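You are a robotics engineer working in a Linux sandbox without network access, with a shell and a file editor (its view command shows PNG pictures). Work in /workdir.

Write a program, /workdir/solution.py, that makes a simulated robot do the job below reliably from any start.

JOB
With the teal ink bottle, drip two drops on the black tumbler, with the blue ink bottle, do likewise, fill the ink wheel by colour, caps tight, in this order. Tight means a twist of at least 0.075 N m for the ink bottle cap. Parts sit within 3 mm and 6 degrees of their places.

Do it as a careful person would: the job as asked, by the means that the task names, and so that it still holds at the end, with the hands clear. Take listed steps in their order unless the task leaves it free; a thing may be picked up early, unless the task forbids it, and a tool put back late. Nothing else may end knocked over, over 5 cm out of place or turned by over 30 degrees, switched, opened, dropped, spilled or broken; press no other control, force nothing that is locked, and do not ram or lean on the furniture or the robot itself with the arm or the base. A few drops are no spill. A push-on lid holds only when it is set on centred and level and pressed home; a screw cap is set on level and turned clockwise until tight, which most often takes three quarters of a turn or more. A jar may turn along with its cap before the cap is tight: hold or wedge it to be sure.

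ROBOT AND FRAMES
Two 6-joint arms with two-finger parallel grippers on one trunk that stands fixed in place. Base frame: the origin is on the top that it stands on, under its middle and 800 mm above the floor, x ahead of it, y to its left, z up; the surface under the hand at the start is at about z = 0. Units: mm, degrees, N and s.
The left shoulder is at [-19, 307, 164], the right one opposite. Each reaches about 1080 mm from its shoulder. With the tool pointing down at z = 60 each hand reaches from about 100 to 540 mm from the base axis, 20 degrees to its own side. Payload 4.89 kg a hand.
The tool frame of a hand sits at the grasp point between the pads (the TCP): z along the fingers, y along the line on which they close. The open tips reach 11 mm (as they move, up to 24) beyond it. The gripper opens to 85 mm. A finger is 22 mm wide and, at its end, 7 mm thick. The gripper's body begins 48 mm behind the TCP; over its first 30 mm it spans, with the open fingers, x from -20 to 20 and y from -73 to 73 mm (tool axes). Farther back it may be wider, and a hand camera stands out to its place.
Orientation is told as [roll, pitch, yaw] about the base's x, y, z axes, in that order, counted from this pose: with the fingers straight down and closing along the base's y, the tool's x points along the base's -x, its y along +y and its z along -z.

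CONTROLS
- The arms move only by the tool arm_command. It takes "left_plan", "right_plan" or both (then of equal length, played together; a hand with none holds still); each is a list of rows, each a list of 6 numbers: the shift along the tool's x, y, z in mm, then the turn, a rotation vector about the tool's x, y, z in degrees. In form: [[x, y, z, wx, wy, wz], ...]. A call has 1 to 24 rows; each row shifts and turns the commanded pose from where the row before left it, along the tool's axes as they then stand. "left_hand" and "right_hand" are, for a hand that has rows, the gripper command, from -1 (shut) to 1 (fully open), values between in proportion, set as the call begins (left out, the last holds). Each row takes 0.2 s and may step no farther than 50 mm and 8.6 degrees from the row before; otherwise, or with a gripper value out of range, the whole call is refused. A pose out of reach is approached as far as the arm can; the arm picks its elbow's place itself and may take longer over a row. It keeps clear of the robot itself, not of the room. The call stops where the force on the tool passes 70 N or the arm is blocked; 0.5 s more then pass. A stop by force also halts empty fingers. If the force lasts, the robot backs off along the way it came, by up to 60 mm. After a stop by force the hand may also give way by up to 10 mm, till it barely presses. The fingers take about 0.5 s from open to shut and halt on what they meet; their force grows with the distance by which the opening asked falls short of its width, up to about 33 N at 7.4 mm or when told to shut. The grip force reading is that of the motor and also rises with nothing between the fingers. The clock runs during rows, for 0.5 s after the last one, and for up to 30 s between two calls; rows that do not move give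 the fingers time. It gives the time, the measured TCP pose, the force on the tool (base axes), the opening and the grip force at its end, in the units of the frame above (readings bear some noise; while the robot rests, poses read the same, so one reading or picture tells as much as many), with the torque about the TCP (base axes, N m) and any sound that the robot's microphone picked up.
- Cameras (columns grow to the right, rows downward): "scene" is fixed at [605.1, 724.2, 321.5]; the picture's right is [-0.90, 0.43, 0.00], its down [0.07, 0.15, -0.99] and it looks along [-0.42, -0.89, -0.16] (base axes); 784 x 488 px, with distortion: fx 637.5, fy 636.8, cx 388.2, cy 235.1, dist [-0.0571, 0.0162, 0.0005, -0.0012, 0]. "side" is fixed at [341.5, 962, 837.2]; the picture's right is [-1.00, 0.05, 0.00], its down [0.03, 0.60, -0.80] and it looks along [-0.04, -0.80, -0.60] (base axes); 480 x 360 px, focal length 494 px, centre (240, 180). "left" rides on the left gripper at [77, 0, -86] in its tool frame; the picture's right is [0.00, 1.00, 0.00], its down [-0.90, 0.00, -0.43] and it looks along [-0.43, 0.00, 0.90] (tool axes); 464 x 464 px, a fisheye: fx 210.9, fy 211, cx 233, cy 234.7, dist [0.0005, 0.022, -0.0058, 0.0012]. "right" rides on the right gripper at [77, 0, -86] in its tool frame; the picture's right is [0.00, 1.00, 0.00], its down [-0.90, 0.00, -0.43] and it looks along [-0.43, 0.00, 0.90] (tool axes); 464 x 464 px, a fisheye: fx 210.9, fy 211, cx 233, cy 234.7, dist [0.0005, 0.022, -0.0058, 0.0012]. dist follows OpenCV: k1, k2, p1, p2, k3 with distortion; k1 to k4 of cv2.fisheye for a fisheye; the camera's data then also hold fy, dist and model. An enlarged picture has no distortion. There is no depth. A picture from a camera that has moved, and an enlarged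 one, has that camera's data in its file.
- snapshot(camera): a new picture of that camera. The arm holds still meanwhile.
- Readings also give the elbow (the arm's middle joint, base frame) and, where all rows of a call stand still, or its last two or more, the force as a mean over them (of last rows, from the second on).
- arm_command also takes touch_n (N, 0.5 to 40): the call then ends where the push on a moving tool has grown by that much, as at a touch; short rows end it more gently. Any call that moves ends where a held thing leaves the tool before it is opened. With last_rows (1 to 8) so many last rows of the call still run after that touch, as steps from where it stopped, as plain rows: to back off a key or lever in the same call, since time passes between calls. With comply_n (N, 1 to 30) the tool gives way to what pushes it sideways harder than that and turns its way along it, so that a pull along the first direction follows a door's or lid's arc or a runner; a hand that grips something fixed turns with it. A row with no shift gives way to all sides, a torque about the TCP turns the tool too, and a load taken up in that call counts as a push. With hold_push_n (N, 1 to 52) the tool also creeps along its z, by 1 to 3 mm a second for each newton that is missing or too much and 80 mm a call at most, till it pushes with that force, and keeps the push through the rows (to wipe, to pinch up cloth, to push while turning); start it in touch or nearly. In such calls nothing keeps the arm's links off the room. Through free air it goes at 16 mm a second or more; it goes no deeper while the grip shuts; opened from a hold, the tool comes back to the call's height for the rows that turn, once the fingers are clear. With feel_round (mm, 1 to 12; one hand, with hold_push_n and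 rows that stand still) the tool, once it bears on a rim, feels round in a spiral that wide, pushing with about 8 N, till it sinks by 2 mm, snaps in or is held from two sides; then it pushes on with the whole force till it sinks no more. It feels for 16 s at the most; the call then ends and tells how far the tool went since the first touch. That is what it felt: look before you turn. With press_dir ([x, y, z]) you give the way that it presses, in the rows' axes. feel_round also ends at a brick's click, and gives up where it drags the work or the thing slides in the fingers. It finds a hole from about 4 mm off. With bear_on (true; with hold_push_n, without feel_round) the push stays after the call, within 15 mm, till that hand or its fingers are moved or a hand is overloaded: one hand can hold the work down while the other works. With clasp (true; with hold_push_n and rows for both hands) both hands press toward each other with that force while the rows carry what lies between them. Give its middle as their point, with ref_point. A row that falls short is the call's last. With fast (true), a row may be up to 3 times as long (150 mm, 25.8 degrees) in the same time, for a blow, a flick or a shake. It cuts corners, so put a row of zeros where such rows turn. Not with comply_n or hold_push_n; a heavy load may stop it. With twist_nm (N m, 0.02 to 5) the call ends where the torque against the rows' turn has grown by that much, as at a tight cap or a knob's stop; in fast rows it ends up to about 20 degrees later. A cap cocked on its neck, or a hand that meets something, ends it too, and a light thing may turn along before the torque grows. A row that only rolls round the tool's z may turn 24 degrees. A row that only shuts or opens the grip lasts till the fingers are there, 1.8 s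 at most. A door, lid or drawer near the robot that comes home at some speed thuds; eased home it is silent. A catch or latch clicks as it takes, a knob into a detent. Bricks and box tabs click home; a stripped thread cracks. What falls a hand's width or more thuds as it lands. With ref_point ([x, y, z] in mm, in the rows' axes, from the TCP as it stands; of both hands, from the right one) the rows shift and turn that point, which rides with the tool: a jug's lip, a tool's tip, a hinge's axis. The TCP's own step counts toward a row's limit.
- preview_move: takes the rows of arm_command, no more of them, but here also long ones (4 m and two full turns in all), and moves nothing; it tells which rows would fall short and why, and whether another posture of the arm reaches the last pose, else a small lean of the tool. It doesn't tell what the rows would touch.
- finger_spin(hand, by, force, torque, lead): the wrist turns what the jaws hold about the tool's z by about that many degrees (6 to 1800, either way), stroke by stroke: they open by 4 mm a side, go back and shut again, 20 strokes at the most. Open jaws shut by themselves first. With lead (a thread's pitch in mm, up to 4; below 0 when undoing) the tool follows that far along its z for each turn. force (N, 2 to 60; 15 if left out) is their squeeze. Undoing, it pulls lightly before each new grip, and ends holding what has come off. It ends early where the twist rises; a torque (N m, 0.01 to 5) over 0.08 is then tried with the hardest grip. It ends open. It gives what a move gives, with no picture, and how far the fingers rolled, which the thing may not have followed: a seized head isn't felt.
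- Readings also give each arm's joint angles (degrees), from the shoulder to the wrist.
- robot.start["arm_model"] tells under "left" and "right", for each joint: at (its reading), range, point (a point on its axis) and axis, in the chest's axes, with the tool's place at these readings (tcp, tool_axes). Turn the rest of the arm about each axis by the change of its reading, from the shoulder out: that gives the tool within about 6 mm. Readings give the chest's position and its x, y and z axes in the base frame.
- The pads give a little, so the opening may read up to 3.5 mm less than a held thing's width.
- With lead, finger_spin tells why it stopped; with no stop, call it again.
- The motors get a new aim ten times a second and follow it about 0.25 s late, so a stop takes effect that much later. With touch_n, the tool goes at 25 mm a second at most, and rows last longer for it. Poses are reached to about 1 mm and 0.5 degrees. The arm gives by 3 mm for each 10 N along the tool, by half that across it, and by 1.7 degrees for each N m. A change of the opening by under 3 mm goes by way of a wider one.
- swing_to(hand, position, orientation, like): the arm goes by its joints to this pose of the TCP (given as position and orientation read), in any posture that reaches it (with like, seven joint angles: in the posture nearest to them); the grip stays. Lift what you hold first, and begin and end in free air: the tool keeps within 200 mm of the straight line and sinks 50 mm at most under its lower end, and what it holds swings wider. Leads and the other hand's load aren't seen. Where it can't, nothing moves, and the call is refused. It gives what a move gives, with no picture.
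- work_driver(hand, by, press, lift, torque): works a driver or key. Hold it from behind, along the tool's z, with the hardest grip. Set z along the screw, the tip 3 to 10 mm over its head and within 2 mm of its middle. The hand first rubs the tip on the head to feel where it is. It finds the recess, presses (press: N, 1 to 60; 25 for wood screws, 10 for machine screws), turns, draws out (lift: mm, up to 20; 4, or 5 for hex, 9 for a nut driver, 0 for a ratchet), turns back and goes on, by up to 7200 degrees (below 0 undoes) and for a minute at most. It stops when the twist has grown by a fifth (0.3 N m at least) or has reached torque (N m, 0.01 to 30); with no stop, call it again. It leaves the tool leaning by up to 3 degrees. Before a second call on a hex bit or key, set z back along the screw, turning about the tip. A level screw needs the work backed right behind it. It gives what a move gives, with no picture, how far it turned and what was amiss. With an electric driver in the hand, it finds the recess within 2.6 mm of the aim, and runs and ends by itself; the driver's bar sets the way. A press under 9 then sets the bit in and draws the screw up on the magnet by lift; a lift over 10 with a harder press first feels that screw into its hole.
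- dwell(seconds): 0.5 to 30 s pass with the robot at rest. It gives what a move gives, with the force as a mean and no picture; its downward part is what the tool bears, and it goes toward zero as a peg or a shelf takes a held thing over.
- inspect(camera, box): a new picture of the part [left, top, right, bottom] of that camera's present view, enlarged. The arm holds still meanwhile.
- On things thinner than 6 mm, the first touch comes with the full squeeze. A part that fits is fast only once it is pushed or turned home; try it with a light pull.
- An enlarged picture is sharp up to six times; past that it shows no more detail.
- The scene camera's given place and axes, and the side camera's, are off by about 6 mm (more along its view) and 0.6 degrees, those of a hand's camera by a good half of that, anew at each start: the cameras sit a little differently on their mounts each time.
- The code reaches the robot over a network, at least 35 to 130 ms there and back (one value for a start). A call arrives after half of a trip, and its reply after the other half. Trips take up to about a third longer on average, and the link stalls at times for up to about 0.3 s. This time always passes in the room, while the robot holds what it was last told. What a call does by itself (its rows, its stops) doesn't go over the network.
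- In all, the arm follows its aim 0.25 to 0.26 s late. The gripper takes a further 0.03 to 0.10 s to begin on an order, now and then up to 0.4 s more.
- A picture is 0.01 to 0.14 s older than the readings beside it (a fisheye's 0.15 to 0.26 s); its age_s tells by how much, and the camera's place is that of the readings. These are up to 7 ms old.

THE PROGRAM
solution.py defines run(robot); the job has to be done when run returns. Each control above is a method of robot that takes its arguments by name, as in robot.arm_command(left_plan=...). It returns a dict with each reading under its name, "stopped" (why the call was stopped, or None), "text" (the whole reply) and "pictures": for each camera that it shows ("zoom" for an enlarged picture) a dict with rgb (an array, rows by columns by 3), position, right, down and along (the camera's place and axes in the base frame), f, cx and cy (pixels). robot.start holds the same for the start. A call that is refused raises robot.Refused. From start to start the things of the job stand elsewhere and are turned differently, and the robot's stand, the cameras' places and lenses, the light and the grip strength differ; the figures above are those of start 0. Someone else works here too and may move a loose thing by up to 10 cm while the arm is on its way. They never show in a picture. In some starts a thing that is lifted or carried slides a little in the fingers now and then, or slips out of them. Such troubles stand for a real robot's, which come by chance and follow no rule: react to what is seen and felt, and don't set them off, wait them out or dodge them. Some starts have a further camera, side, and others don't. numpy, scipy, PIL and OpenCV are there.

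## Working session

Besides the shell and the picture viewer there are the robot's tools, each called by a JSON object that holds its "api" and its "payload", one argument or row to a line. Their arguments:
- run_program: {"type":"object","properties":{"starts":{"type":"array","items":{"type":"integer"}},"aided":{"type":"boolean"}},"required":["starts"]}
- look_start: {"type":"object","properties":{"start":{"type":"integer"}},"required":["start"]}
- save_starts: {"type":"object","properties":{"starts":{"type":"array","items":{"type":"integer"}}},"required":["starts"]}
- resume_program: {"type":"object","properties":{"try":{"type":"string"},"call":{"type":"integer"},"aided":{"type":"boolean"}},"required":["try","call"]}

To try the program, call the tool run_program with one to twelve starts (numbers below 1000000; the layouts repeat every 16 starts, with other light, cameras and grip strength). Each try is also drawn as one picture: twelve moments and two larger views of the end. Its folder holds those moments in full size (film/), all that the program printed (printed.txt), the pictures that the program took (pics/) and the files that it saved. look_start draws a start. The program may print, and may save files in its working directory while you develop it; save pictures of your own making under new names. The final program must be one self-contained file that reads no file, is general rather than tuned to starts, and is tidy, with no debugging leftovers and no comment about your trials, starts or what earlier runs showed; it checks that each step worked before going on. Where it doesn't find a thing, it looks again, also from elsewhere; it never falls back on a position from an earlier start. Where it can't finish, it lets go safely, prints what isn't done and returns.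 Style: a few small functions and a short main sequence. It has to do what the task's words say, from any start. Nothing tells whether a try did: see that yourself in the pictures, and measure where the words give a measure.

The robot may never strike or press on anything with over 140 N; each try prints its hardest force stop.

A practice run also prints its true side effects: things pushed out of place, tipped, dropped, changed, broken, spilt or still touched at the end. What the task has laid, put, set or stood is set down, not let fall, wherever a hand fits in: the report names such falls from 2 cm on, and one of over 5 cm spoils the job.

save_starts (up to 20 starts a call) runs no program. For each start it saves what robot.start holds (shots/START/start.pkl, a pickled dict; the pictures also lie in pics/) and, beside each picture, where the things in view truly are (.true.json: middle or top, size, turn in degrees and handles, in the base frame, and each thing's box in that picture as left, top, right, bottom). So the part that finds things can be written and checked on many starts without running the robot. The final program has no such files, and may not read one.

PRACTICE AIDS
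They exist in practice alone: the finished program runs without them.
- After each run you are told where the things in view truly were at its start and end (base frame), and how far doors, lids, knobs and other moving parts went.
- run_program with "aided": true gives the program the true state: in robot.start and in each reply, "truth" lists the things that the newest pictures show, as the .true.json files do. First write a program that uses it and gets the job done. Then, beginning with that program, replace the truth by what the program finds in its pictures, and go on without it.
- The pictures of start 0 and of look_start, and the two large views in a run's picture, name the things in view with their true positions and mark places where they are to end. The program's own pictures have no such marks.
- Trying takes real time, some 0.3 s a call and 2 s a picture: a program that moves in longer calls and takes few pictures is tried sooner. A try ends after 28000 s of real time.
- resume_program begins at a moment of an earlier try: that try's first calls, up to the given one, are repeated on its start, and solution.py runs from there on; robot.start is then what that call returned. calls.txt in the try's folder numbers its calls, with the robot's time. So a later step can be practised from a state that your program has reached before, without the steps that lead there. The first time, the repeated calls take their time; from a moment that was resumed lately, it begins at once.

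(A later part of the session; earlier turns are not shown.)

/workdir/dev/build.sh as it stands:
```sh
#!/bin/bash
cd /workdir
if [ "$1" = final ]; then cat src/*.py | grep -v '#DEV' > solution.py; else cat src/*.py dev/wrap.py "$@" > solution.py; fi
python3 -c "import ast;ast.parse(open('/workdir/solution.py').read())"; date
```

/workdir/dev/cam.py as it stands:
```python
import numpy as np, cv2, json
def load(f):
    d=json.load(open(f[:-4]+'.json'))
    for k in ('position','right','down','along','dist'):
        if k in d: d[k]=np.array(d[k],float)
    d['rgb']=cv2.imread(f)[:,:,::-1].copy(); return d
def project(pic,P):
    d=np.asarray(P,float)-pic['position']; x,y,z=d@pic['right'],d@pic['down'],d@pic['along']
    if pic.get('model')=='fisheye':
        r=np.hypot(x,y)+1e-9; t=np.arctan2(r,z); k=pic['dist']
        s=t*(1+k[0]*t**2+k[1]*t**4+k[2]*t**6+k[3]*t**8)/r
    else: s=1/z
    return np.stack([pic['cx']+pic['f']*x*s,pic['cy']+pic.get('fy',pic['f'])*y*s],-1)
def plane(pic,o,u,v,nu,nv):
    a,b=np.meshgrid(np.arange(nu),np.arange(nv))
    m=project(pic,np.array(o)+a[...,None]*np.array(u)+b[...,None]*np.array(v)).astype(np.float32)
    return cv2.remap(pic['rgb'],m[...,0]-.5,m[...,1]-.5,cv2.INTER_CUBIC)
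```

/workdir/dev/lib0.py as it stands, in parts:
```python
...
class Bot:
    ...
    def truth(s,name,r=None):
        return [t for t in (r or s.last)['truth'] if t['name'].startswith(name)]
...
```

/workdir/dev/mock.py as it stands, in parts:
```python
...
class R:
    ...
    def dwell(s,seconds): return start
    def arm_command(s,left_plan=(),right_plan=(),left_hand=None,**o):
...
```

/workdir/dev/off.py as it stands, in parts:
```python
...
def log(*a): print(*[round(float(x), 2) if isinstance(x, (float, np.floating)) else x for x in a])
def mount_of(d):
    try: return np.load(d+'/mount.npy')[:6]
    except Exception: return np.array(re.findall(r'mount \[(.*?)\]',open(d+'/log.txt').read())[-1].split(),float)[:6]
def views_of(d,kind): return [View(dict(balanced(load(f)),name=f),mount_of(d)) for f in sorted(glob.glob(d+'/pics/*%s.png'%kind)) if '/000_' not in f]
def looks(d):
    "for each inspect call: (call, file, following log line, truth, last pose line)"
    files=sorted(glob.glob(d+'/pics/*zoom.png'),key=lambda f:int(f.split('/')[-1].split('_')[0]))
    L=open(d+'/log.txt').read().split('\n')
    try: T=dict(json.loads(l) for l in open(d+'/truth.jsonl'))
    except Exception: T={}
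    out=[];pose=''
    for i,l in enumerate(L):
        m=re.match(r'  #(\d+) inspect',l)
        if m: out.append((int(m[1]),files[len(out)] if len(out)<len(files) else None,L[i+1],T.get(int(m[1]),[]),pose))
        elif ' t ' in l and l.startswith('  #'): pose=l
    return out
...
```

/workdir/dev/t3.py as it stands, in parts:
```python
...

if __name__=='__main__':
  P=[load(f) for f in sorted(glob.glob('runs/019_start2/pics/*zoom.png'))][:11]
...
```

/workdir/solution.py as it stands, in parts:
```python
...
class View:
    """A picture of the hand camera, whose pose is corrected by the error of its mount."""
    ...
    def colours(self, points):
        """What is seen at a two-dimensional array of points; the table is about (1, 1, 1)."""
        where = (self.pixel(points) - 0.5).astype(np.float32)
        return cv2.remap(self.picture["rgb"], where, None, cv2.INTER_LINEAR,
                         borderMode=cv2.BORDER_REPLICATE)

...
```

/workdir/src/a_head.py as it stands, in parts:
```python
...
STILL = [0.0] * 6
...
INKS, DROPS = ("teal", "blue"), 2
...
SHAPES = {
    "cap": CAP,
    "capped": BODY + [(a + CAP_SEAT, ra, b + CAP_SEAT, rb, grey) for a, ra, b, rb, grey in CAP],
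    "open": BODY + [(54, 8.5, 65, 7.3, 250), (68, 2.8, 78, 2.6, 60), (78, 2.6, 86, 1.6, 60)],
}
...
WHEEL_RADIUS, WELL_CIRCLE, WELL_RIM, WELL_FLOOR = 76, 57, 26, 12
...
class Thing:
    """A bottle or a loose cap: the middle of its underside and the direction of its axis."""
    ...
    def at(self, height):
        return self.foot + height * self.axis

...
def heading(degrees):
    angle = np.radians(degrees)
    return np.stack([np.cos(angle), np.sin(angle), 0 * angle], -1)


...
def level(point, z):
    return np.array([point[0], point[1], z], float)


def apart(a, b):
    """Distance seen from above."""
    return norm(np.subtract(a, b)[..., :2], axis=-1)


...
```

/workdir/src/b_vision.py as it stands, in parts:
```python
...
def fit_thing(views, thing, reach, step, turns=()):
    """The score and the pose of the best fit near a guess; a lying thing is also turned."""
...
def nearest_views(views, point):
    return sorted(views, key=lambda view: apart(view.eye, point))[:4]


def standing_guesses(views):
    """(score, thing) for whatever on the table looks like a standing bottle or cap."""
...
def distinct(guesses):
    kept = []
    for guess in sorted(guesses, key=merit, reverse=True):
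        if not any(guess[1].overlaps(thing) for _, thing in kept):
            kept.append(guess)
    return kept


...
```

View /workdir/view/a.png

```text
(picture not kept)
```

```bash
cd /workdir && python3 - <<'E'
import cv2,glob,numpy as np
from scipy import ndimage
ims=[]
for r,ns in (('027',(118,119,125,126)),('028',(106,107,109))):
    for n in ns:
        im=cv2.imread(f'runs/{r}_start42/pics/{n}_zoom.png'); f=cv2.GaussianBlur(im.astype(np.float32),(0,0),1)
        m=(f[...,0]-f[...,2])>18; lab,c=ndimage.label(m)
        for i in range(1,c+1):
            a=(lab==i).sum()
            if a<300: continue
            y,x=map(int,ndimage.center_of_mass(lab==i)); h=im.shape[0]//9
            p=cv2.resize(im[y-h:y+h,x-h:x+h],(330,330),interpolation=cv2.INTER_CUBIC); p=np.uint8(np.clip(p*2.,0,255)); cv2.putText(p,f'{r}/{n} {a}',(3,14),0,0.5,(0,255,255)); ims.append(p)
while len(ims)%4: ims.append(ims[0]*0)
cv2.imwrite('view/a.png',np.vstack([np.hstack(ims[i:i+4]) for i in range(0,len(ims),4)]))
E
```

```text
(no output)
```

View /workdir/view/a.png

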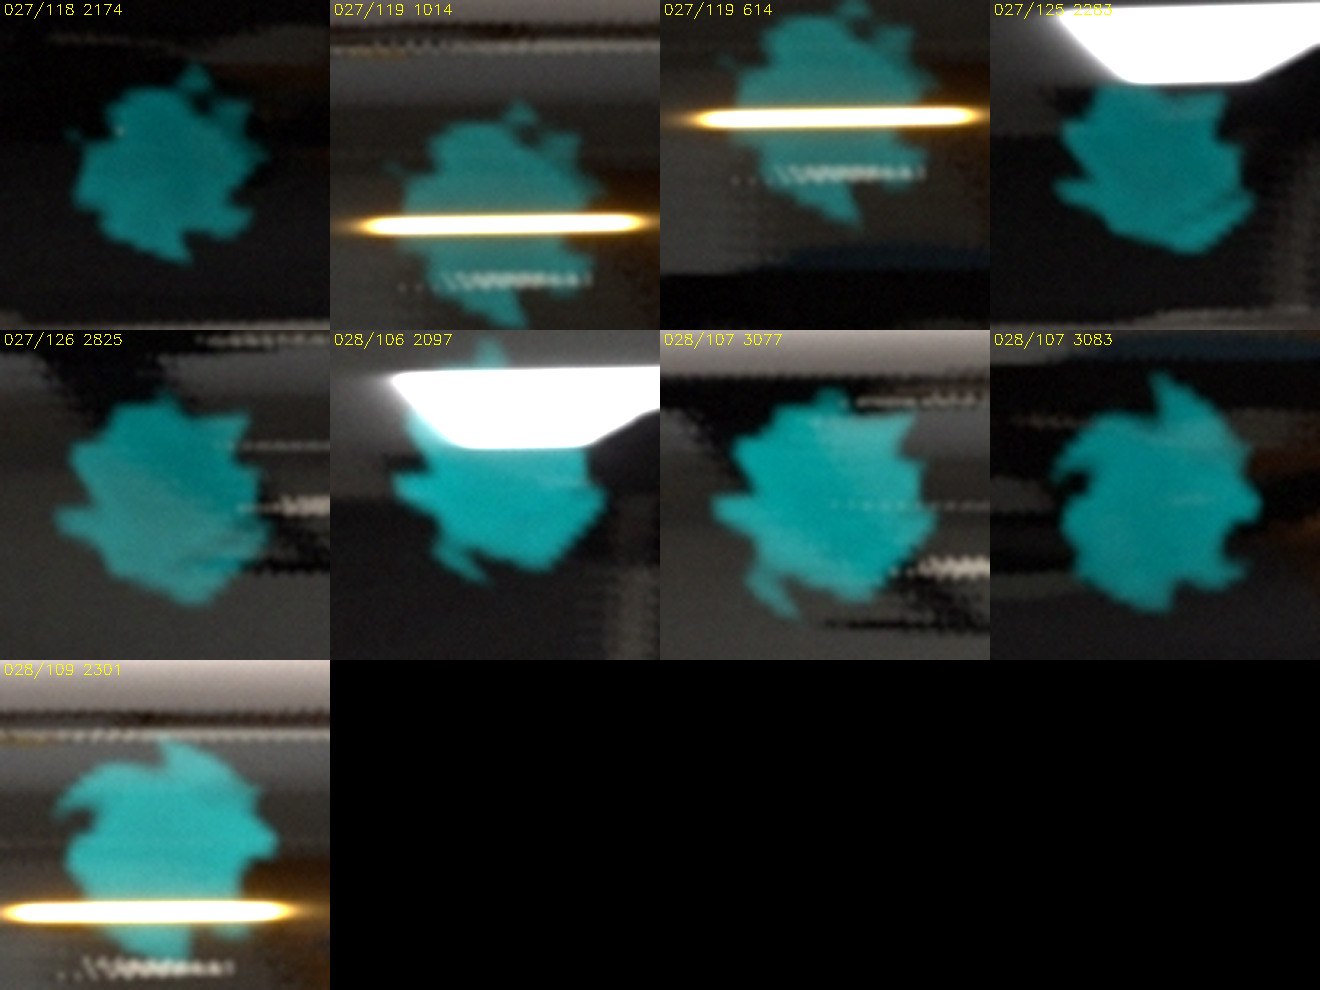

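```bash
cd /workdir && cat > dev/t22.py <<'E'
exec(open('/workdir/dev/off.py').read())
mount=mount_of('/workdir/runs/025_start42')
for r,ns in (('027',(118,119,125,126)),('028',(106,107,109))):
    for n in ns:
        pic=load(f'runs/{r}_start42/pics/{n}_zoom.png'); raw=np.asarray(pic['rgb'],np.float32)
        v=View(dict(pic,rgb=raw),mount)
        a,y=np.mgrid[-60:60:0.3,40:140:0.2]; a=np.radians(a); a0=np.arctan2(v.eye[0]-350,v.eye[2]-96)
        P=np.dstack([350+37.5*np.sin(a+a0),y,96+37.5*np.cos(a+a0)]); c=cv2.GaussianBlur(v.colours(P),(0,0),1)
        d=c[...,2]-c[...,0]; lab,k=ndimage.label(d>15)
        for i in range(1,k+1):
            m=lab==i
            if m.sum()<1000: continue
            m&=d>np.median(d[m])/2
            print(r,n,'y %.0f angle %.0f area %.0f'%(y[m].mean(),np.degrees(a[m].mean()+a0),m.sum()*0.2*np.radians(0.3)*37.5),np.median(c[m],0),'table',np.median(raw[:60].reshape(-1,3),0))
E
python3 dev/t22.py; ls runs/00[5-9]*/pics runs/01[0-7]*/pics | grep -c zoom; grep -l -i "drop" runs/0[01]*/solution.py | head -20
```

```text
027 118 y 105 angle 23 area 179 [ 3.82 45.16 45.5 ] table [141. 135. 130.]
027 119 y 106 angle -25 area 75 [15.98 52.97 51.22] table [137. 131. 126.]
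027 119 y 105 angle -13 area 44 [25.24 54.69 52.51] table [137. 131. 126.]
027 125 y 69 angle 23 area 184 [ 3.71 50.87 51.64] table [145. 139. 134.]
027 126 y 69 angle -21 area 184 [15.27 57.94 57.77] table [149. 142. 137.]
028 106 y 68 angle 18 area 143 [ 7.49 77.68 78.75] table [187. 180. 173.]
028 106 y 105 angle 50 area 43 [24.89 51.95 51.16] table [187. 180. 173.]
028 107 y 68 angle -29 area 199 [ 9.49 74.15 74.14] table [163. 157. 151.]
028 107 y 106 angle 16 area 217 [ 2.75 59.45 60.01] table [163. 157. 151.]
028 109 y 106 angle -29 area 153 [24.81 85.34 84.07] table [185. 178. 171.]
166
```

```bash
cd /workdir && cat > dev/e28.py <<'E'

def run(robot):
    def g(w):
        r = [robot.arm_command(left_plan=[STILL], left_hand=w / 42.5 - 1)] + [robot.dwell(seconds=0.5) for _ in range(3)]
        print('%.2f w %.2f g %.1f' % (w, np.mean([x['left_width'] for x in r]), np.mean([x['left_grip_force'] for x in r])), [x['left_grip_force'] for x in r])
    for w in [29.0, 28.6, 28.3, 28.0, 27.8, 27.6, 27.4, 27.2, 27.0, 26.7, 26.4, 26.1, 25.8, 25.5, 25.2, 24.9, 24.6, 24.3, 24, 23.7, 23.4, 24.3, 25.3, 26.3, 25.3, 24.3, 25.3, 26.3, 27, 27.4, 27.7, 28, 34, 27.6, 34, 27.3, 34, 27, 34, 26.5, 34, 25.3]:
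        g(w)
E
dev/build.sh dev/e28.py
```

```text
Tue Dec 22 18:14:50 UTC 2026
```

{"api": "resume_program", "payload": {
  "try": "025_start42",
  "call": 63
}}

```text
start 42: the program ran to its end; ended at 272 s after 168 calls; force stops 0; side effects: ink teal is still touched; picture: runs/029_start42/film.png
truly, at the start (base frame, mm): teal ink bottle middle [211.0, -201.0, 43.0], turned -71.0 degrees; black tumbler middle [350.0, 135.0, 96.0], turned 0.0 degrees; blue ink bottle middle [227.0, -276.0, 43.0], turned -69.0 degrees; red ink bottle middle [279.0, -148.0, 43.0], turned -98.0 degrees; orange ink bottle middle [390.0, -333.0, 43.0], turned -44.0 degrees; yellow ink bottle middle [294.0, -239.0, 43.0], turned -122.0 degrees; green ink bottle middle [321.0, -343.0, 43.0], turned 80.0 degrees; purple ink bottle middle [157.0, -302.0, 43.0], turned -97.0 degrees; pink ink bottle middle [187.0, -413.0, 43.0], turned -103.0 degrees; white ink bottle middle [187.0, -132.0, 43.0], turned -86.0 degrees; ink bottle cap middle [162.0, -175.0, 17.0], turned -90.0 degrees; ink bottle cap middle [178.0, -253.0, 17.0], turned -88.0 degrees; ink bottle cap middle [157.0, -302.0, 73.0], turned -97.0 degrees; ink bottle cap middle [279.0, -148.0, 73.0], turned -98.0 degrees; ink bottle cap middle [294.0, -239.0, 73.0], turned -122.0 degrees; ink bottle cap middle [321.0, -343.0, 73.0], turned 80.0 degrees
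truly, at the end (base frame, mm): teal ink bottle middle [183.0, -12.0, 43.0], turned -160.0 degrees; black tumbler middle [350.0, 134.0, 96.0], turned -180.0 degrees; blue ink bottle middle [227.0, -276.0, 43.0], turned -69.0 degrees; red ink bottle middle [279.0, -148.0, 43.0], turned -98.0 degrees; orange ink bottle middle [390.0, -333.0, 43.0], turned -44.0 degrees; yellow ink bottle middle [294.0, -239.0, 43.0], turned -122.0 degrees; green ink bottle middle [321.0, -343.0, 43.0], turned 80.0 degrees; purple ink bottle middle [157.0, -302.0, 43.0], turned -97.0 degrees; pink ink bottle middle [187.0, -413.0, 43.0], turned -103.0 degrees; white ink bottle middle [187.0, -132.0, 43.0], turned -86.0 degrees; ink bottle cap middle [162.0, -175.0, 17.0], turned -90.0 degrees; ink bottle cap middle [178.0, -253.0, 17.0], turned -88.0 degrees; ink bottle cap middle [187.0, -132.0, 73.0], turned -86.0 degrees; ink bottle cap middle [279.0, -148.0, 73.0], turned -98.0 degrees; parchment sheet middle [365.0, 89.0, 1.0], its own corners [[202.0, 272.0, 0.0], [224.0, -112.0, 5.0], [529.0, -94.0, 5.0], [506.0, 290.0, 0.0]], 100% lying open; turner arm middle [350.0, 245.0, 96.0], turned 180.0 degrees
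truly, parts that move: drive socket turns from 0 (shut) to 360 (open) degrees: 315.4 at the start, 315.4 to 563.8 on the way, 563.8 at the end; dial turns from 0 (shut) to 355 (open) degrees: 0 at the start, 0 to 0 on the way, 0 at the end
29.00 w 29.30 g 0.0 [0.0, 0.0, 0.0, 0.1]
28.60 w 29.30 g 0.0 [0.0, 0.0, 0.0, 0.1]
28.30 w 29.30 g 0.1 [0.1, 0.0, 0.1, 0.0]
28.00 w 28.20 g 0.1 [0.1, 0.1, 0.1, 0.1]
27.80 w 28.20 g 0.1 [0.0, 0.1, 0.0, 0.1]
27.60 w 28.20 g 0.1 [0.1, 0.0, 0.1, 0.0]
27.40 w 28.20 g 0.1 [0.0, 0.0, 0.1, 0.1]
27.20 w 28.20 g 0.0 [0.0, 0.1, 0.0, 0.0]
27.00 w 28.20 g 0.1 [0.1, 0.1, 0.1, 0.0]
26.70 w 27.60 g 2.9 [3.0, 2.8, 2.6, 3.2]
26.40 w 27.60 g 2.9 [3.0, 2.9, 2.9, 2.7]
26.10 w 27.60 g 3.6 [3.9, 3.5, 3.5, 3.5]
25.80 w 27.60 g 3.4 [2.9, 3.5, 3.4, 3.8]
25.50 w 27.60 g 7.2 [7.3, 7.2, 7.1, 7.3]
25.20 w 27.60 g 7.1 [7.0, 7.2, 6.9, 7.4]
24.90 w 27.60 g 7.2 [7.6, 7.0, 7.1, 7.0]
24.60 w 27.60 g 7.3 [7.8, 6.9, 7.1, 7.4]
24.30 w 27.60 g 11.9 [11.8, 11.7, 12.3, 11.8]
24.00 w 27.60 g 11.8 [11.7, 11.2, 11.6, 12.8]
23.70 w 27.60 g 11.7 [11.7, 11.8, 11.7, 11.5]
23.40 w 27.60 g 11.9 [11.5, 12.1, 11.8, 12.3]
24.30 w 27.60 g 12.0 [11.7, 12.6, 11.5, 12.3]
25.30 w 27.60 g 5.8 [5.7, 5.6, 6.0, 5.8]
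26.30 w 27.60 g 5.8 [6.0, 5.9, 5.4, 5.8]
25.30 w 27.60 g 5.8 [5.6, 5.6, 6.1, 6.0]
24.30 w 27.60 g 11.5 [11.5, 11.0, 11.8, 11.7]
25.30 w 27.60 g 5.8 [5.5, 5.9, 5.9, 5.8]
26.30 w 27.60 g 5.9 [5.6, 6.0, 6.2, 5.9]
27.00 w 27.60 g 1.2 [1.0, 1.3, 1.1, 1.6]
27.40 w 27.60 g 1.0 [1.2, 1.1, 0.9, 1.0]
27.70 w 27.60 g 1.0 [1.0, 1.0, 1.4, 0.7]
28.00 w 27.60 g 0.8 [0.3, 1.1, 1.2, 0.7]
34.00 w 34.40 g 0.1 [0.1, 0.1, 0.0, 0.0]
27.60 w 27.50 g 0.4 [0.1, 0.6, 0.2, 0.6]
34.00 w 34.30 g 0.1 [0.1, 0.1, 0.1, 0.1]
27.30 w 27.70 g 0.3 [0.4, 0.3, 0.3, 0.2]
34.00 w 33.50 g 0.1 [0.1, 0.1, 0.1, 0.0]
27.00 w 27.60 g 2.5 [2.0, 2.5, 2.7, 2.7]
34.00 w 34.40 g 0.1 [0.0, 0.1, 0.0, 0.1]
26.50 w 27.60 g 3.5 [3.6, 3.1, 3.4, 3.8]
34.00 w 34.00 g 0.1 [0.1, 0.0, 0.0, 0.2]
25.30 w 27.80 g 7.1 [7.1, 6.9, 7.3, 7.1]
```

```bash
cd /workdir && cat $(ls -d runs/* | tail -1)/printed.txt
```

```text
29.00 w 29.30 g 0.0 [0.0, 0.0, 0.0, 0.1]
28.60 w 29.30 g 0.0 [0.0, 0.0, 0.0, 0.1]
28.30 w 29.30 g 0.1 [0.1, 0.0, 0.1, 0.0]
28.00 w 28.20 g 0.1 [0.1, 0.1, 0.1, 0.1]
27.80 w 28.20 g 0.1 [0.0, 0.1, 0.0, 0.1]
27.60 w 28.20 g 0.1 [0.1, 0.0, 0.1, 0.0]
27.40 w 28.20 g 0.1 [0.0, 0.0, 0.1, 0.1]
27.20 w 28.20 g 0.0 [0.0, 0.1, 0.0, 0.0]
27.00 w 28.20 g 0.1 [0.1, 0.1, 0.1, 0.0]
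26.70 w 27.60 g 2.9 [3.0, 2.8, 2.6, 3.2]
26.40 w 27.60 g 2.9 [3.0, 2.9, 2.9, 2.7]
26.10 w 27.60 g 3.6 [3.9, 3.5, 3.5, 3.5]
25.80 w 27.60 g 3.4 [2.9, 3.5, 3.4, 3.8]
25.50 w 27.60 g 7.2 [7.3, 7.2, 7.1, 7.3]
25.20 w 27.60 g 7.1 [7.0, 7.2, 6.9, 7.4]
24.90 w 27.60 g 7.2 [7.6, 7.0, 7.1, 7.0]
24.60 w 27.60 g 7.3 [7.8, 6.9, 7.1, 7.4]
24.30 w 27.60 g 11.9 [11.8, 11.7, 12.3, 11.8]
24.00 w 27.60 g 11.8 [11.7, 11.2, 11.6, 12.8]
23.70 w 27.60 g 11.7 [11.7, 11.8, 11.7, 11.5]
23.40 w 27.60 g 11.9 [11.5, 12.1, 11.8, 12.3]
24.30 w 27.60 g 12.0 [11.7, 12.6, 11.5, 12.3]
25.30 w 27.60 g 5.8 [5.7, 5.6, 6.0, 5.8]
26.30 w 27.60 g 5.8 [6.0, 5.9, 5.4, 5.8]
25.30 w 27.60 g 5.8 [5.6, 5.6, 6.1, 6.0]
24.30 w 27.60 g 11.5 [11.5, 11.0, 11.8, 11.7]
25.30 w 27.60 g 5.8 [5.5, 5.9, 5.9, 5.8]
26.30 w 27.60 g 5.9 [5.6, 6.0, 6.2, 5.9]
27.00 w 27.60 g 1.2 [1.0, 1.3, 1.1, 1.6]
27.40 w 27.60 g 1.0 [1.2, 1.1, 0.9, 1.0]
27.70 w 27.60 g 1.0 [1.0, 1.0, 1.4, 0.7]
28.00 w 27.60 g 0.8 [0.3, 1.1, 1.2, 0.7]
34.00 w 34.40 g 0.1 [0.1, 0.1, 0.0, 0.0]
27.60 w 27.50 g 0.4 [0.1, 0.6, 0.2, 0.6]
34.00 w 34.30 g 0.1 [0.1, 0.1, 0.1, 0.1]
27.30 w 27.70 g 0.3 [0.4, 0.3, 0.3, 0.2]
34.00 w 33.50 g 0.1 [0.1, 0.1, 0.1, 0.0]
27.00 w 27.60 g 2.5 [2.0, 2.5, 2.7, 2.7]
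34.00 w 34.40 g 0.1 [0.0, 0.1, 0.0, 0.1]
26.50 w 27.60 g 3.5 [3.6, 3.1, 3.4, 3.8]
34.00 w 34.00 g 0.1 [0.1, 0.0, 0.0, 0.2]
25.30 w 27.80 g 7.1 [7.1, 6.9, 7.3, 7.1]
```

```bash
cd /workdir && cat > dev/e28.py <<'E'

def run(robot):
    def g(w, n=1):
        r = [robot.arm_command(left_plan=[STILL], left_hand=w / 42.5 - 1)] + [robot.dwell(seconds=0.5) for _ in range(n)]
        return '%.2f: w %.1f g %.1f |' % (w, np.mean([x['left_width'] for x in r]), np.mean([x['left_grip_force'] for x in r]))
    for hold in (26.5, 26.8):
        for x in np.arange(25.8, 23.5, -0.2):
            g(34, 0)
            print(g(hold), g(x), g(x - 1.05))
E
dev/build.sh dev/e28.py
```

```text
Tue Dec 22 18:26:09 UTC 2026
```

{"api": "resume_program", "payload": {
  "try": "025_start42",
  "call": 63
}}

```text
start 42: the program ran to its end; ended at 273 s after 168 calls; force stops 0; side effects: ink teal is still touched; picture: runs/030_start42/film.png
truly, at the start (base frame, mm): teal ink bottle middle [211.0, -201.0, 43.0], turned -71.0 degrees; black tumbler middle [350.0, 135.0, 96.0], turned 0.0 degrees; blue ink bottle middle [227.0, -276.0, 43.0], turned -69.0 degrees; red ink bottle middle [279.0, -148.0, 43.0], turned -98.0 degrees; orange ink bottle middle [390.0, -333.0, 43.0], turned -44.0 degrees; yellow ink bottle middle [294.0, -239.0, 43.0], turned -122.0 degrees; green ink bottle middle [321.0, -343.0, 43.0], turned 80.0 degrees; purple ink bottle middle [157.0, -302.0, 43.0], turned -97.0 degrees; pink ink bottle middle [187.0, -413.0, 43.0], turned -103.0 degrees; white ink bottle middle [187.0, -132.0, 43.0], turned -86.0 degrees; ink bottle cap middle [162.0, -175.0, 17.0], turned -90.0 degrees; ink bottle cap middle [178.0, -253.0, 17.0], turned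 -88.0 degrees; ink bottle cap middle [157.0, -302.0, 73.0], turned -97.0 degrees; ink bottle cap middle [279.0, -148.0, 73.0], turned -98.0 degrees; ink bottle cap middle [294.0, -239.0, 73.0], turned -122.0 degrees; ink bottle cap middle [321.0, -343.0, 73.0], turned 80.0 degrees
truly, at the end (base frame, mm): teal ink bottle middle [181.0, -11.0, 43.0], turned -161.0 degrees; black tumbler middle [350.0, 134.0, 96.0], turned 180.0 degrees; blue ink bottle middle [227.0, -276.0, 43.0], turned -69.0 degrees; red ink bottle middle [279.0, -148.0, 43.0], turned -98.0 degrees; orange ink bottle middle [390.0, -333.0, 43.0], turned -44.0 degrees; yellow ink bottle middle [294.0, -239.0, 43.0], turned -122.0 degrees; green ink bottle middle [321.0, -343.0, 43.0], turned 80.0 degrees; purple ink bottle middle [157.0, -302.0, 43.0], turned -97.0 degrees; pink ink bottle middle [187.0, -413.0, 43.0], turned -103.0 degrees; white ink bottle middle [187.0, -132.0, 43.0], turned -86.0 degrees; ink bottle cap middle [162.0, -175.0, 17.0], turned -90.0 degrees; ink bottle cap middle [178.0, -253.0, 17.0], turned -88.0 degrees; ink bottle cap middle [187.0, -132.0, 73.0], turned -86.0 degrees; ink bottle cap middle [279.0, -148.0, 73.0], turned -98.0 degrees; parchment sheet middle [365.0, 89.0, 1.0], its own corners [[202.0, 272.0, 0.0], [224.0, -112.0, 5.0], [529.0, -94.0, 5.0], [506.0, 290.0, 0.0]], 100% lying open; turner arm middle [350.0, 245.0, 96.0], turned 180.0 degrees
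26.50: w 27.5 g 4.2 | 25.80: w 27.5 g 3.8 | 24.75: w 27.5 g 11.3 |
26.50: w 27.7 g 3.0 | 25.60: w 27.7 g 6.8 | 24.55: w 27.7 g 11.9 |
26.50: w 27.5 g 3.0 | 25.40: w 27.5 g 5.2 | 24.35: w 27.5 g 11.2 |
26.50: w 27.4 g 3.1 | 25.20: w 27.4 g 7.3 | 24.15: w 27.4 g 12.2 |
26.50: w 27.5 g 2.8 | 25.00: w 27.5 g 10.3 | 23.95: w 27.5 g 12.8 |
26.50: w 27.9 g 2.8 | 24.80: w 27.9 g 10.2 | 23.75: w 27.9 g 12.2 |
26.50: w 27.9 g 3.1 | 24.60: w 27.9 g 10.6 | 23.55: w 27.9 g 12.3 |
26.50: w 27.6 g 3.5 | 24.40: w 27.6 g 10.3 | 23.35: w 27.6 g 16.4 |
26.50: w 27.7 g 3.1 | 24.20: w 27.7 g 10.9 | 23.15: w 27.7 g 16.3 |
26.50: w 27.7 g 3.2 | 24.00: w 27.7 g 10.6 | 22.95: w 27.7 g 16.7 |
26.50: w 27.6 g 3.0 | 23.80: w 27.6 g 14.6 | 22.75: w 27.6 g 17.1 |
26.50: w 27.8 g 3.3 | 23.60: w 27.8 g 14.3 | 22.55: w 27.8 g 21.0 |
26.80: w 27.5 g 1.1 | 25.80: w 27.5 g 6.1 | 24.75: w 27.5 g 11.2 |
26.80: w 27.7 g 2.8 | 25.60: w 27.7 g 6.9 | 24.55: w 27.7 g 11.4 |
26.80: w 27.4 g 3.1 | 25.40: w 27.4 g 7.3 | 24.35: w 27.4 g 11.3 |
26.80: w 27.6 g 3.2 | 25.20: w 27.6 g 10.1 | 24.15: w 27.6 g 10.3 |
26.80: w 27.5 g 2.7 | 25.00: w 27.5 g 9.1 | 23.95: w 27.5 g 12.6 |
26.80: w 27.5 g 3.2 | 24.80: w 27.5 g 10.1 | 23.75: w 27.5 g 12.6 |
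26.80: w 27.7 g 3.4 | 24.60: w 27.7 g 10.2 | 23.55: w 27.7 g 12.4 |
26.80: w 27.9 g 3.0 | 24.40: w 27.5 g 10.0 | 23.35: w 27.5 g 16.0 |
26.80: w 28.4 g 3.0 | 24.20: w 27.4 g 10.7 | 23.15: w 27.4 g 16.3 |
26.80: w 28.1 g 3.5 | 24.00: w 28.1 g 10.5 | 22.95: w 28.1 g 16.6 |
26.80: w 27.8 g 3.3 | 23.80: w 27.8 g 14.3 | 22.75: w 27.8 g 17.0 |
26.80: w 28.2 g 2.9 | 23.60: w 28.2 g 14.3 | 22.55: w 28.2 g 21.2 |
```

```bash
cd /workdir && cat $(ls -d runs/* | tail -1)/printed.txt
```

```text
26.50: w 27.5 g 4.2 | 25.80: w 27.5 g 3.8 | 24.75: w 27.5 g 11.3 |
26.50: w 27.7 g 3.0 | 25.60: w 27.7 g 6.8 | 24.55: w 27.7 g 11.9 |
26.50: w 27.5 g 3.0 | 25.40: w 27.5 g 5.2 | 24.35: w 27.5 g 11.2 |
26.50: w 27.4 g 3.1 | 25.20: w 27.4 g 7.3 | 24.15: w 27.4 g 12.2 |
26.50: w 27.5 g 2.8 | 25.00: w 27.5 g 10.3 | 23.95: w 27.5 g 12.8 |
26.50: w 27.9 g 2.8 | 24.80: w 27.9 g 10.2 | 23.75: w 27.9 g 12.2 |
26.50: w 27.9 g 3.1 | 24.60: w 27.9 g 10.6 | 23.55: w 27.9 g 12.3 |
26.50: w 27.6 g 3.5 | 24.40: w 27.6 g 10.3 | 23.35: w 27.6 g 16.4 |
26.50: w 27.7 g 3.1 | 24.20: w 27.7 g 10.9 | 23.15: w 27.7 g 16.3 |
26.50: w 27.7 g 3.2 | 24.00: w 27.7 g 10.6 | 22.95: w 27.7 g 16.7 |
26.50: w 27.6 g 3.0 | 23.80: w 27.6 g 14.6 | 22.75: w 27.6 g 17.1 |
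26.50: w 27.8 g 3.3 | 23.60: w 27.8 g 14.3 | 22.55: w 27.8 g 21.0 |
26.80: w 27.5 g 1.1 | 25.80: w 27.5 g 6.1 | 24.75: w 27.5 g 11.2 |
26.80: w 27.7 g 2.8 | 25.60: w 27.7 g 6.9 | 24.55: w 27.7 g 11.4 |
26.80: w 27.4 g 3.1 | 25.40: w 27.4 g 7.3 | 24.35: w 27.4 g 11.3 |
26.80: w 27.6 g 3.2 | 25.20: w 27.6 g 10.1 | 24.15: w 27.6 g 10.3 |
26.80: w 27.5 g 2.7 | 25.00: w 27.5 g 9.1 | 23.95: w 27.5 g 12.6 |
26.80: w 27.5 g 3.2 | 24.80: w 27.5 g 10.1 | 23.75: w 27.5 g 12.6 |
26.80: w 27.7 g 3.4 | 24.60: w 27.7 g 10.2 | 23.55: w 27.7 g 12.4 |
26.80: w 27.9 g 3.0 | 24.40: w 27.5 g 10.0 | 23.35: w 27.5 g 16.0 |
26.80: w 28.4 g 3.0 | 24.20: w 27.4 g 10.7 | 23.15: w 27.4 g 16.3 |
26.80: w 28.1 g 3.5 | 24.00: w 28.1 g 10.5 | 22.95: w 28.1 g 16.6 |
26.80: w 27.8 g 3.3 | 23.80: w 27.8 g 14.3 | 22.75: w 27.8 g 17.0 |
26.80: w 28.2 g 2.9 | 23.60: w 28.2 g 14.3 | 22.55: w 28.2 g 21.2 |
```

```bash
cd /workdir && nproc && cat dev/t19.py; cat > dev/t23.py <<'E'
exec(open('/workdir/dev/off.py').read())
import pickle
from multiprocessing import Pool
cv2.setNumThreads(1)
def surveys(d):
    L=open(d+'/log.txt').read().split('\n')
    try: T=dict(json.loads(l) for l in open(d+'/truth.jsonl'))
    except Exception: return []
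    ns=[int(re.match(r'  #(\d+)',l)[1]) for l in L if re.match(r'  #\d+ snapshot',l)]
    out=[]
    for k in range(len(ns)//6):
        tr={}
        for n in ns[6*k:6*k+6]:
            for t in T.get(n,[]):
                if 'bottle' in t['name']: tr[(t['name'],round(t['centre'][0]/8),round(t['centre'][1]/8))]=t
        out.append((d,k,list(tr.values())))
    return out
def true_things(tr):
    caps=[t for t in tr if t['name']=='ink bottle cap']; bs=[t for t in tr if t['name']!='ink bottle cap']; out=[]
    for b in bs: out.append(('open' if b['name'].split()[0] in INKS else 'capped',b['tilt']<30,np.array(b['centre']),b['name'].split()[0]))
    for c in caps:
        if c['centre'][2]<25 and not any(norm(np.subtract(c['centre'],b['centre']))<33 and b['tilt']>30 for b in bs): out.append(('cap',c['tilt']<30,np.array(c['centre']),''))
        elif c['centre'][2]>60 and not any(apart(c['centre'],b['centre'])<8 for b in bs): out.append(('capped',True,np.array(c['centre']),'?'))
    return out
def job(a):
    d,k,tr=a; views=views_of(d,'left')[6*k:6*k+6]
    wheel=np.array(re.findall(r'mount \[(.*?)\]',open(d+'/log.txt').read())[-1].split(),float)[6:]
    G=[g for g in standing_guesses(views) if apart(g[1].foot,wheel)>WHEEL_RADIUS]
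    for _,hint in distinct(G)[:22]:
        for shape in SHAPES:
            lying = Thing(shape, hint.foot, heading(0)); lying.foot = level(lying.at(-lying.length / 2), lying.radius)
            G.append(fit_thing(nearest_views(views, hint.foot), lying, lying.length / 2, 1.25, range(0, 360, 15)))
    return d,k,[t for t in true_things(tr) if apart(t[2],wheel)>WHEEL_RADIUS],[(float(s),t.shape,t.foot,t.axis) for s,t in G]
if __name__=='__main__':
    S=[s for d in sorted(glob.glob('runs/02[35]_*')) for s in surveys(d)]; print(len(S)); t0=time.time()
    with Pool() as p: R=p.map(job,S)
    pickle.dump(R,open('dev/surveys.pkl','wb')); print(time.time()-t0)
E
timeout 570 python3 dev/t23.py
```

```text
2
exec(open('/workdir/dev/off.py').read())
d='/workdir/runs/025_start43'; V=views_of(d,'left'); print(len(V))
ims=[]
for views in (V[12:18],V[18:24]):
    nv=nearest_views(views,[144,4,0])
    for v in nv: ims.append(np.uint8(np.clip(v.colours(grid(np.array([150,0,14]),75,0.5))*220,0,255))[:,:,::-1])
    for shape in SHAPES:
        lying=Thing(shape,np.array([144,4,0.]),heading(0)); lying.foot=level(lying.at(-lying.length/2),lying.radius)
        s,t=fit_thing(nv,lying,43,1.25,range(0,360,15)); print(shape,s,t.at(43),t.axis,[round(fit_thing([v],t,4,1.25,range(-8,9,4))[0],2) for v in nv])
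d='/workdir/runs/025_start42'; V=views_of(d,'left')
for v in nearest_views(V[6:12],[187,-413,0])[:2]: ims.append(np.uint8(np.clip(v.colours(grid(np.array([187,-413,60]),225,1.5))*220,0,255))[:,:,::-1])
cv2.imwrite('view/a.png',np.vstack([np.hstack(ims[:4]+ims[8:9]),np.hstack(ims[4:8]+ims[9:])]))
33
436.37141728401184
```

```bash
cd /workdir && cat > dev/t24.py <<'E'
exec(open('/workdir/dev/off.py').read())
import pickle,collections
R=pickle.load(open('dev/surveys.pkl','rb'))
H=[(s,u) for u in (True,False) for s in SHAPES]
tab=collections.defaultdict(list)
for d,k,TT,G in R:
    G=[(s,Thing(sh,f,a)) for s,sh,f,a in G]
    for shape,up,c,name in TT:
        row=[max([s for s,t in G if (t.shape,t.stands)==h and apart(t.at(t.length/2),c)<(6 if h==(shape,up) else 12 if up and h[1] else 45)],default=0) for h in H]
        tab[shape,up].append(row)
        if not up or row[H.index((shape,up))]<dict(cap=.56,capped=.43,open=.42)[shape]: print(d[5:],k,shape,up,name,c,np.array(row))
    tab['clutter',0].append([max([s for s,t in G if (t.shape,t.stands)==h and all(apart(t.at(t.length/2),c)>(25 if h[1] and up else 55) for _,up,c,_ in TT)],default=0) for h in H])
print(H)
for key,v in tab.items():
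    v=np.array(v); print(key,len(v)); 
    for q in (0,10,50,90,100): print('   ',q,np.percentile(v,q,axis=0))
    if key in H: print('    own minus other, min',(v[:,[H.index(key)]]-v).min(0))
E
python3 dev/t24.py
```

```text
023_start32 1 open True teal [322. 147. 277.] [0 0 0 0 0 0]
023_start32 1 open True blue [ 211. -208.   43.] [0 0 0 0 0 0]
023_start32 1 open True teal [181.  41.  43.] [0.28 0.29 0.32 0.3  0.22 0.  ]
023_start32 2 open True teal [181.  41.  43.] [0.   0.26 0.34 0.22 0.16 0.23]
023_start32 2 open True blue [212.  28.  43.] [0.   0.   0.   0.22 0.16 0.  ]
023_start32 2 capped True red [246. -96.  43.] [0 0 0 0 0 0]
023_start32 2 capped True orange [ 275. -162.   43.] [0 0 0 0 0 0]
023_start32 2 capped True green [ 269. -225.   43.] [0 0 0 0 0 0]
023_start32 2 capped True purple [ 206. -267.   43.] [0 0 0 0 0 0]
023_start32 2 capped True white [179. -63.  43.] [0 0 0 0 0 0]
023_start32 2 open True blue [323. 207. 274.] [0 0 0 0 0 0]
023_start33 1 open True teal [321.  89. 270.] [0 0 0 0 0 0]
023_start33 1 open True blue [ 212. -242.   43.] [0 0 0 0 0 0]
023_start33 2 open True teal [178. -14.  43.] [0.   0.   0.35 0.25 0.18 0.2 ]
023_start33 2 open True blue [220. -27.  43.] [0.   0.   0.   0.18 0.18 0.19]
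023_start33 2 capped True red [ 305. -138.   43.] [0.   0.   0.   0.13 0.   0.  ]
023_start33 2 capped True orange [ 290. -211.   43.] [0 0 0 0 0 0]
023_start33 2 capped True white [ 192. -119.   43.] [0.  0.  0.  0.5 0.  0. ]
023_start33 2 open True blue [321. 150. 270.] [0 0 0 0 0 0]
023_start35 1 open True teal [321.  88. 270.] [0 0 0 0 0 0]
023_start35 1 open True blue [ 229. -267.   43.] [0 0 0 0 0 0]
023_start35 2 open True blue [217. -23.  43.] [0.28 0.26 0.   0.41 0.27 0.3 ]
023_start35 2 open True blue [320. 150. 276.] [0 0 0 0 0 0]
023_start44 0 capped False pink [ 238. -409.   13.] [0.45 0.27 0.27 0.67 0.66 0.53]
023_start44 0 cap False  [ 359. -345.   13.] [0.34 0.57 0.3  0.49 0.4  0.3 ]
023_start44 1 open True teal [320.  89. 272.] [0 0 0 0 0 0]
023_start44 1 open True blue [ 206. -254.   43.] [0 0 0 0 0 0]
023_start44 1 capped True red [ 297. -142.   43.] [0.   0.   0.   0.08 0.   0.  ]
023_start44 1 capped True orange [ 274. -198.   43.] [0 0 0 0 0 0]
023_start44 1 capped True green [ 290. -264.   43.] [0 0 0 0 0 0]
023_start44 1 capped True purple [ 207. -316.   43.] [0 0 0 0 0 0]
023_start44 1 capped False pink [ 238. -409.   13.] [0.46 0.26 0.26 0.7  0.62 0.49]
023_start44 1 capped True white [ 232. -142.   43.] [0.   0.   0.   0.14 0.24 0.19]
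023_start44 1 open True teal [181. -15.  43.] [0 0 0 0 0 0]
023_start44 1 open True blue [320. 150. 271.] [0 0 0 0 0 0]
023_start44 2 capped True yellow [ 345. -324.   43.] [0.   0.   0.   0.69 0.54 0.  ]
023_start44 2 capped False pink [ 238. -409.   13.] [0 0 0 0 0 0]
023_start44 2 capped False pink [219. -78.  14.] [0.42 0.28 0.27 0.58 0.57 0.39]
023_start44 2 capped False gold [ 344. -370.   13.] [0.43 0.   0.21 0.69 0.54 0.36]
025_start41 0 cap True  [ 166. -252.   17.] [0.54 0.   0.   0.38 0.38 0.32]
025_start41 1 cap True  [ 166. -252.   17.] [0.56 0.   0.   0.43 0.27 0.25]
025_start42 0 cap True  [ 178. -253.   17.] [0.52 0.   0.26 0.43 0.41 0.38]
025_start43 0 open True teal [ 226. -210.   43.] [0.41 0.28 0.41 0.4  0.35 0.38]
025_start43 2 open False teal [144.   4.  14.] [0.53 0.   0.   0.55 0.39 0.47]
025_start43 2 open True blue [ 246. -271.   43.] [0.28 0.27 0.38 0.33 0.3  0.36]
025_start43 3 open False teal [144.   4.  14.] [0.51 0.   0.21 0.47 0.37 0.44]
[('cap', True), ('capped', True), ('open', True), ('cap', False), ('capped', False), ('open', False)]
('open', True) 54
    0 [0. 0. 0. 0. 0. 0.]
    10 [0. 0. 0. 0. 0. 0.]
    50 [0.31 0.28 0.47 0.37 0.27 0.32]
    90 [0.4  0.38 0.61 0.41 0.39 0.38]
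    100 [0.45 0.44 0.71 0.46 0.43 0.44]
    own minus other, min [-0.28 -0.26  0.   -0.41 -0.27 -0.3 ]
('capped', True) 186
    0 [0. 0. 0. 0. 0. 0.]
    10 [0.   0.5  0.29 0.32 0.   0.26]
    50 [0.36 0.62 0.45 0.38 0.31 0.32]
    90 [0.45 0.71 0.54 0.45 0.37 0.36]
    100 [0.57 0.78 0.65 0.69 0.54 0.41]
    own minus other, min [ 0.    0.    0.   -0.69 -0.54 -0.19]
('cap', True) 55
    0 [0.52 0.   0.   0.38 0.   0.  ]
    10 [0.61 0.   0.   0.44 0.33 0.3 ]
    50 [0.75 0.   0.22 0.52 0.4  0.38]
    90 [0.84 0.28 0.28 0.58 0.5  0.44]
    100 [0.85 0.37 0.32 0.61 0.5  0.45]
    own minus other, min [0.   0.37 0.27 0.08 0.11 0.14]
('clutter', 0) 33
    0 [0.4  0.26 0.29 0.41 0.35 0.32]
    10 [0.44 0.26 0.3  0.46 0.38 0.37]
    50 [0.48 0.3  0.35 0.49 0.4  0.4 ]
    90 [0.5  0.32 0.37 0.52 0.42 0.42]
    100 [0.51 0.33 0.38 0.53 0.45 0.43]
('capped', False) 5
    0 [0. 0. 0. 0. 0. 0.]
    10 [0.17 0.   0.09 0.23 0.22 0.14]
    50 [0.43 0.26 0.26 0.67 0.57 0.39]
    90 [0.46 0.27 0.27 0.7  0.64 0.51]
    100 [0.46 0.28 0.27 0.7  0.66 0.53]
    own minus other, min [ 0.    0.    0.   -0.15  0.    0.  ]
('cap', False) 1
    0 [0.34 0.57 0.3  0.49 0.4  0.3 ]
    10 [0.34 0.57 0.3  0.49 0.4  0.3 ]
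    50 [0.34 0.57 0.3  0.49 0.4  0.3 ]
    90 [0.34 0.57 0.3  0.49 0.4  0.3 ]
    100 [0.34 0.57 0.3  0.49 0.4  0.3 ]
    own minus other, min [ 0.14 -0.08  0.19  0.    0.09  0.19]
('open', False) 2
    0 [0.51 0.   0.   0.47 0.37 0.44]
    10 [0.51 0.   0.02 0.48 0.38 0.44]
    50 [0.52 0.   0.11 0.51 0.38 0.45]
    90 [0.53 0.   0.19 0.54 0.39 0.46]
    100 [0.53 0.   0.21 0.55 0.39 0.47]
    own minus other, min [-0.07  0.44  0.23 -0.09  0.07  0.  ]
```

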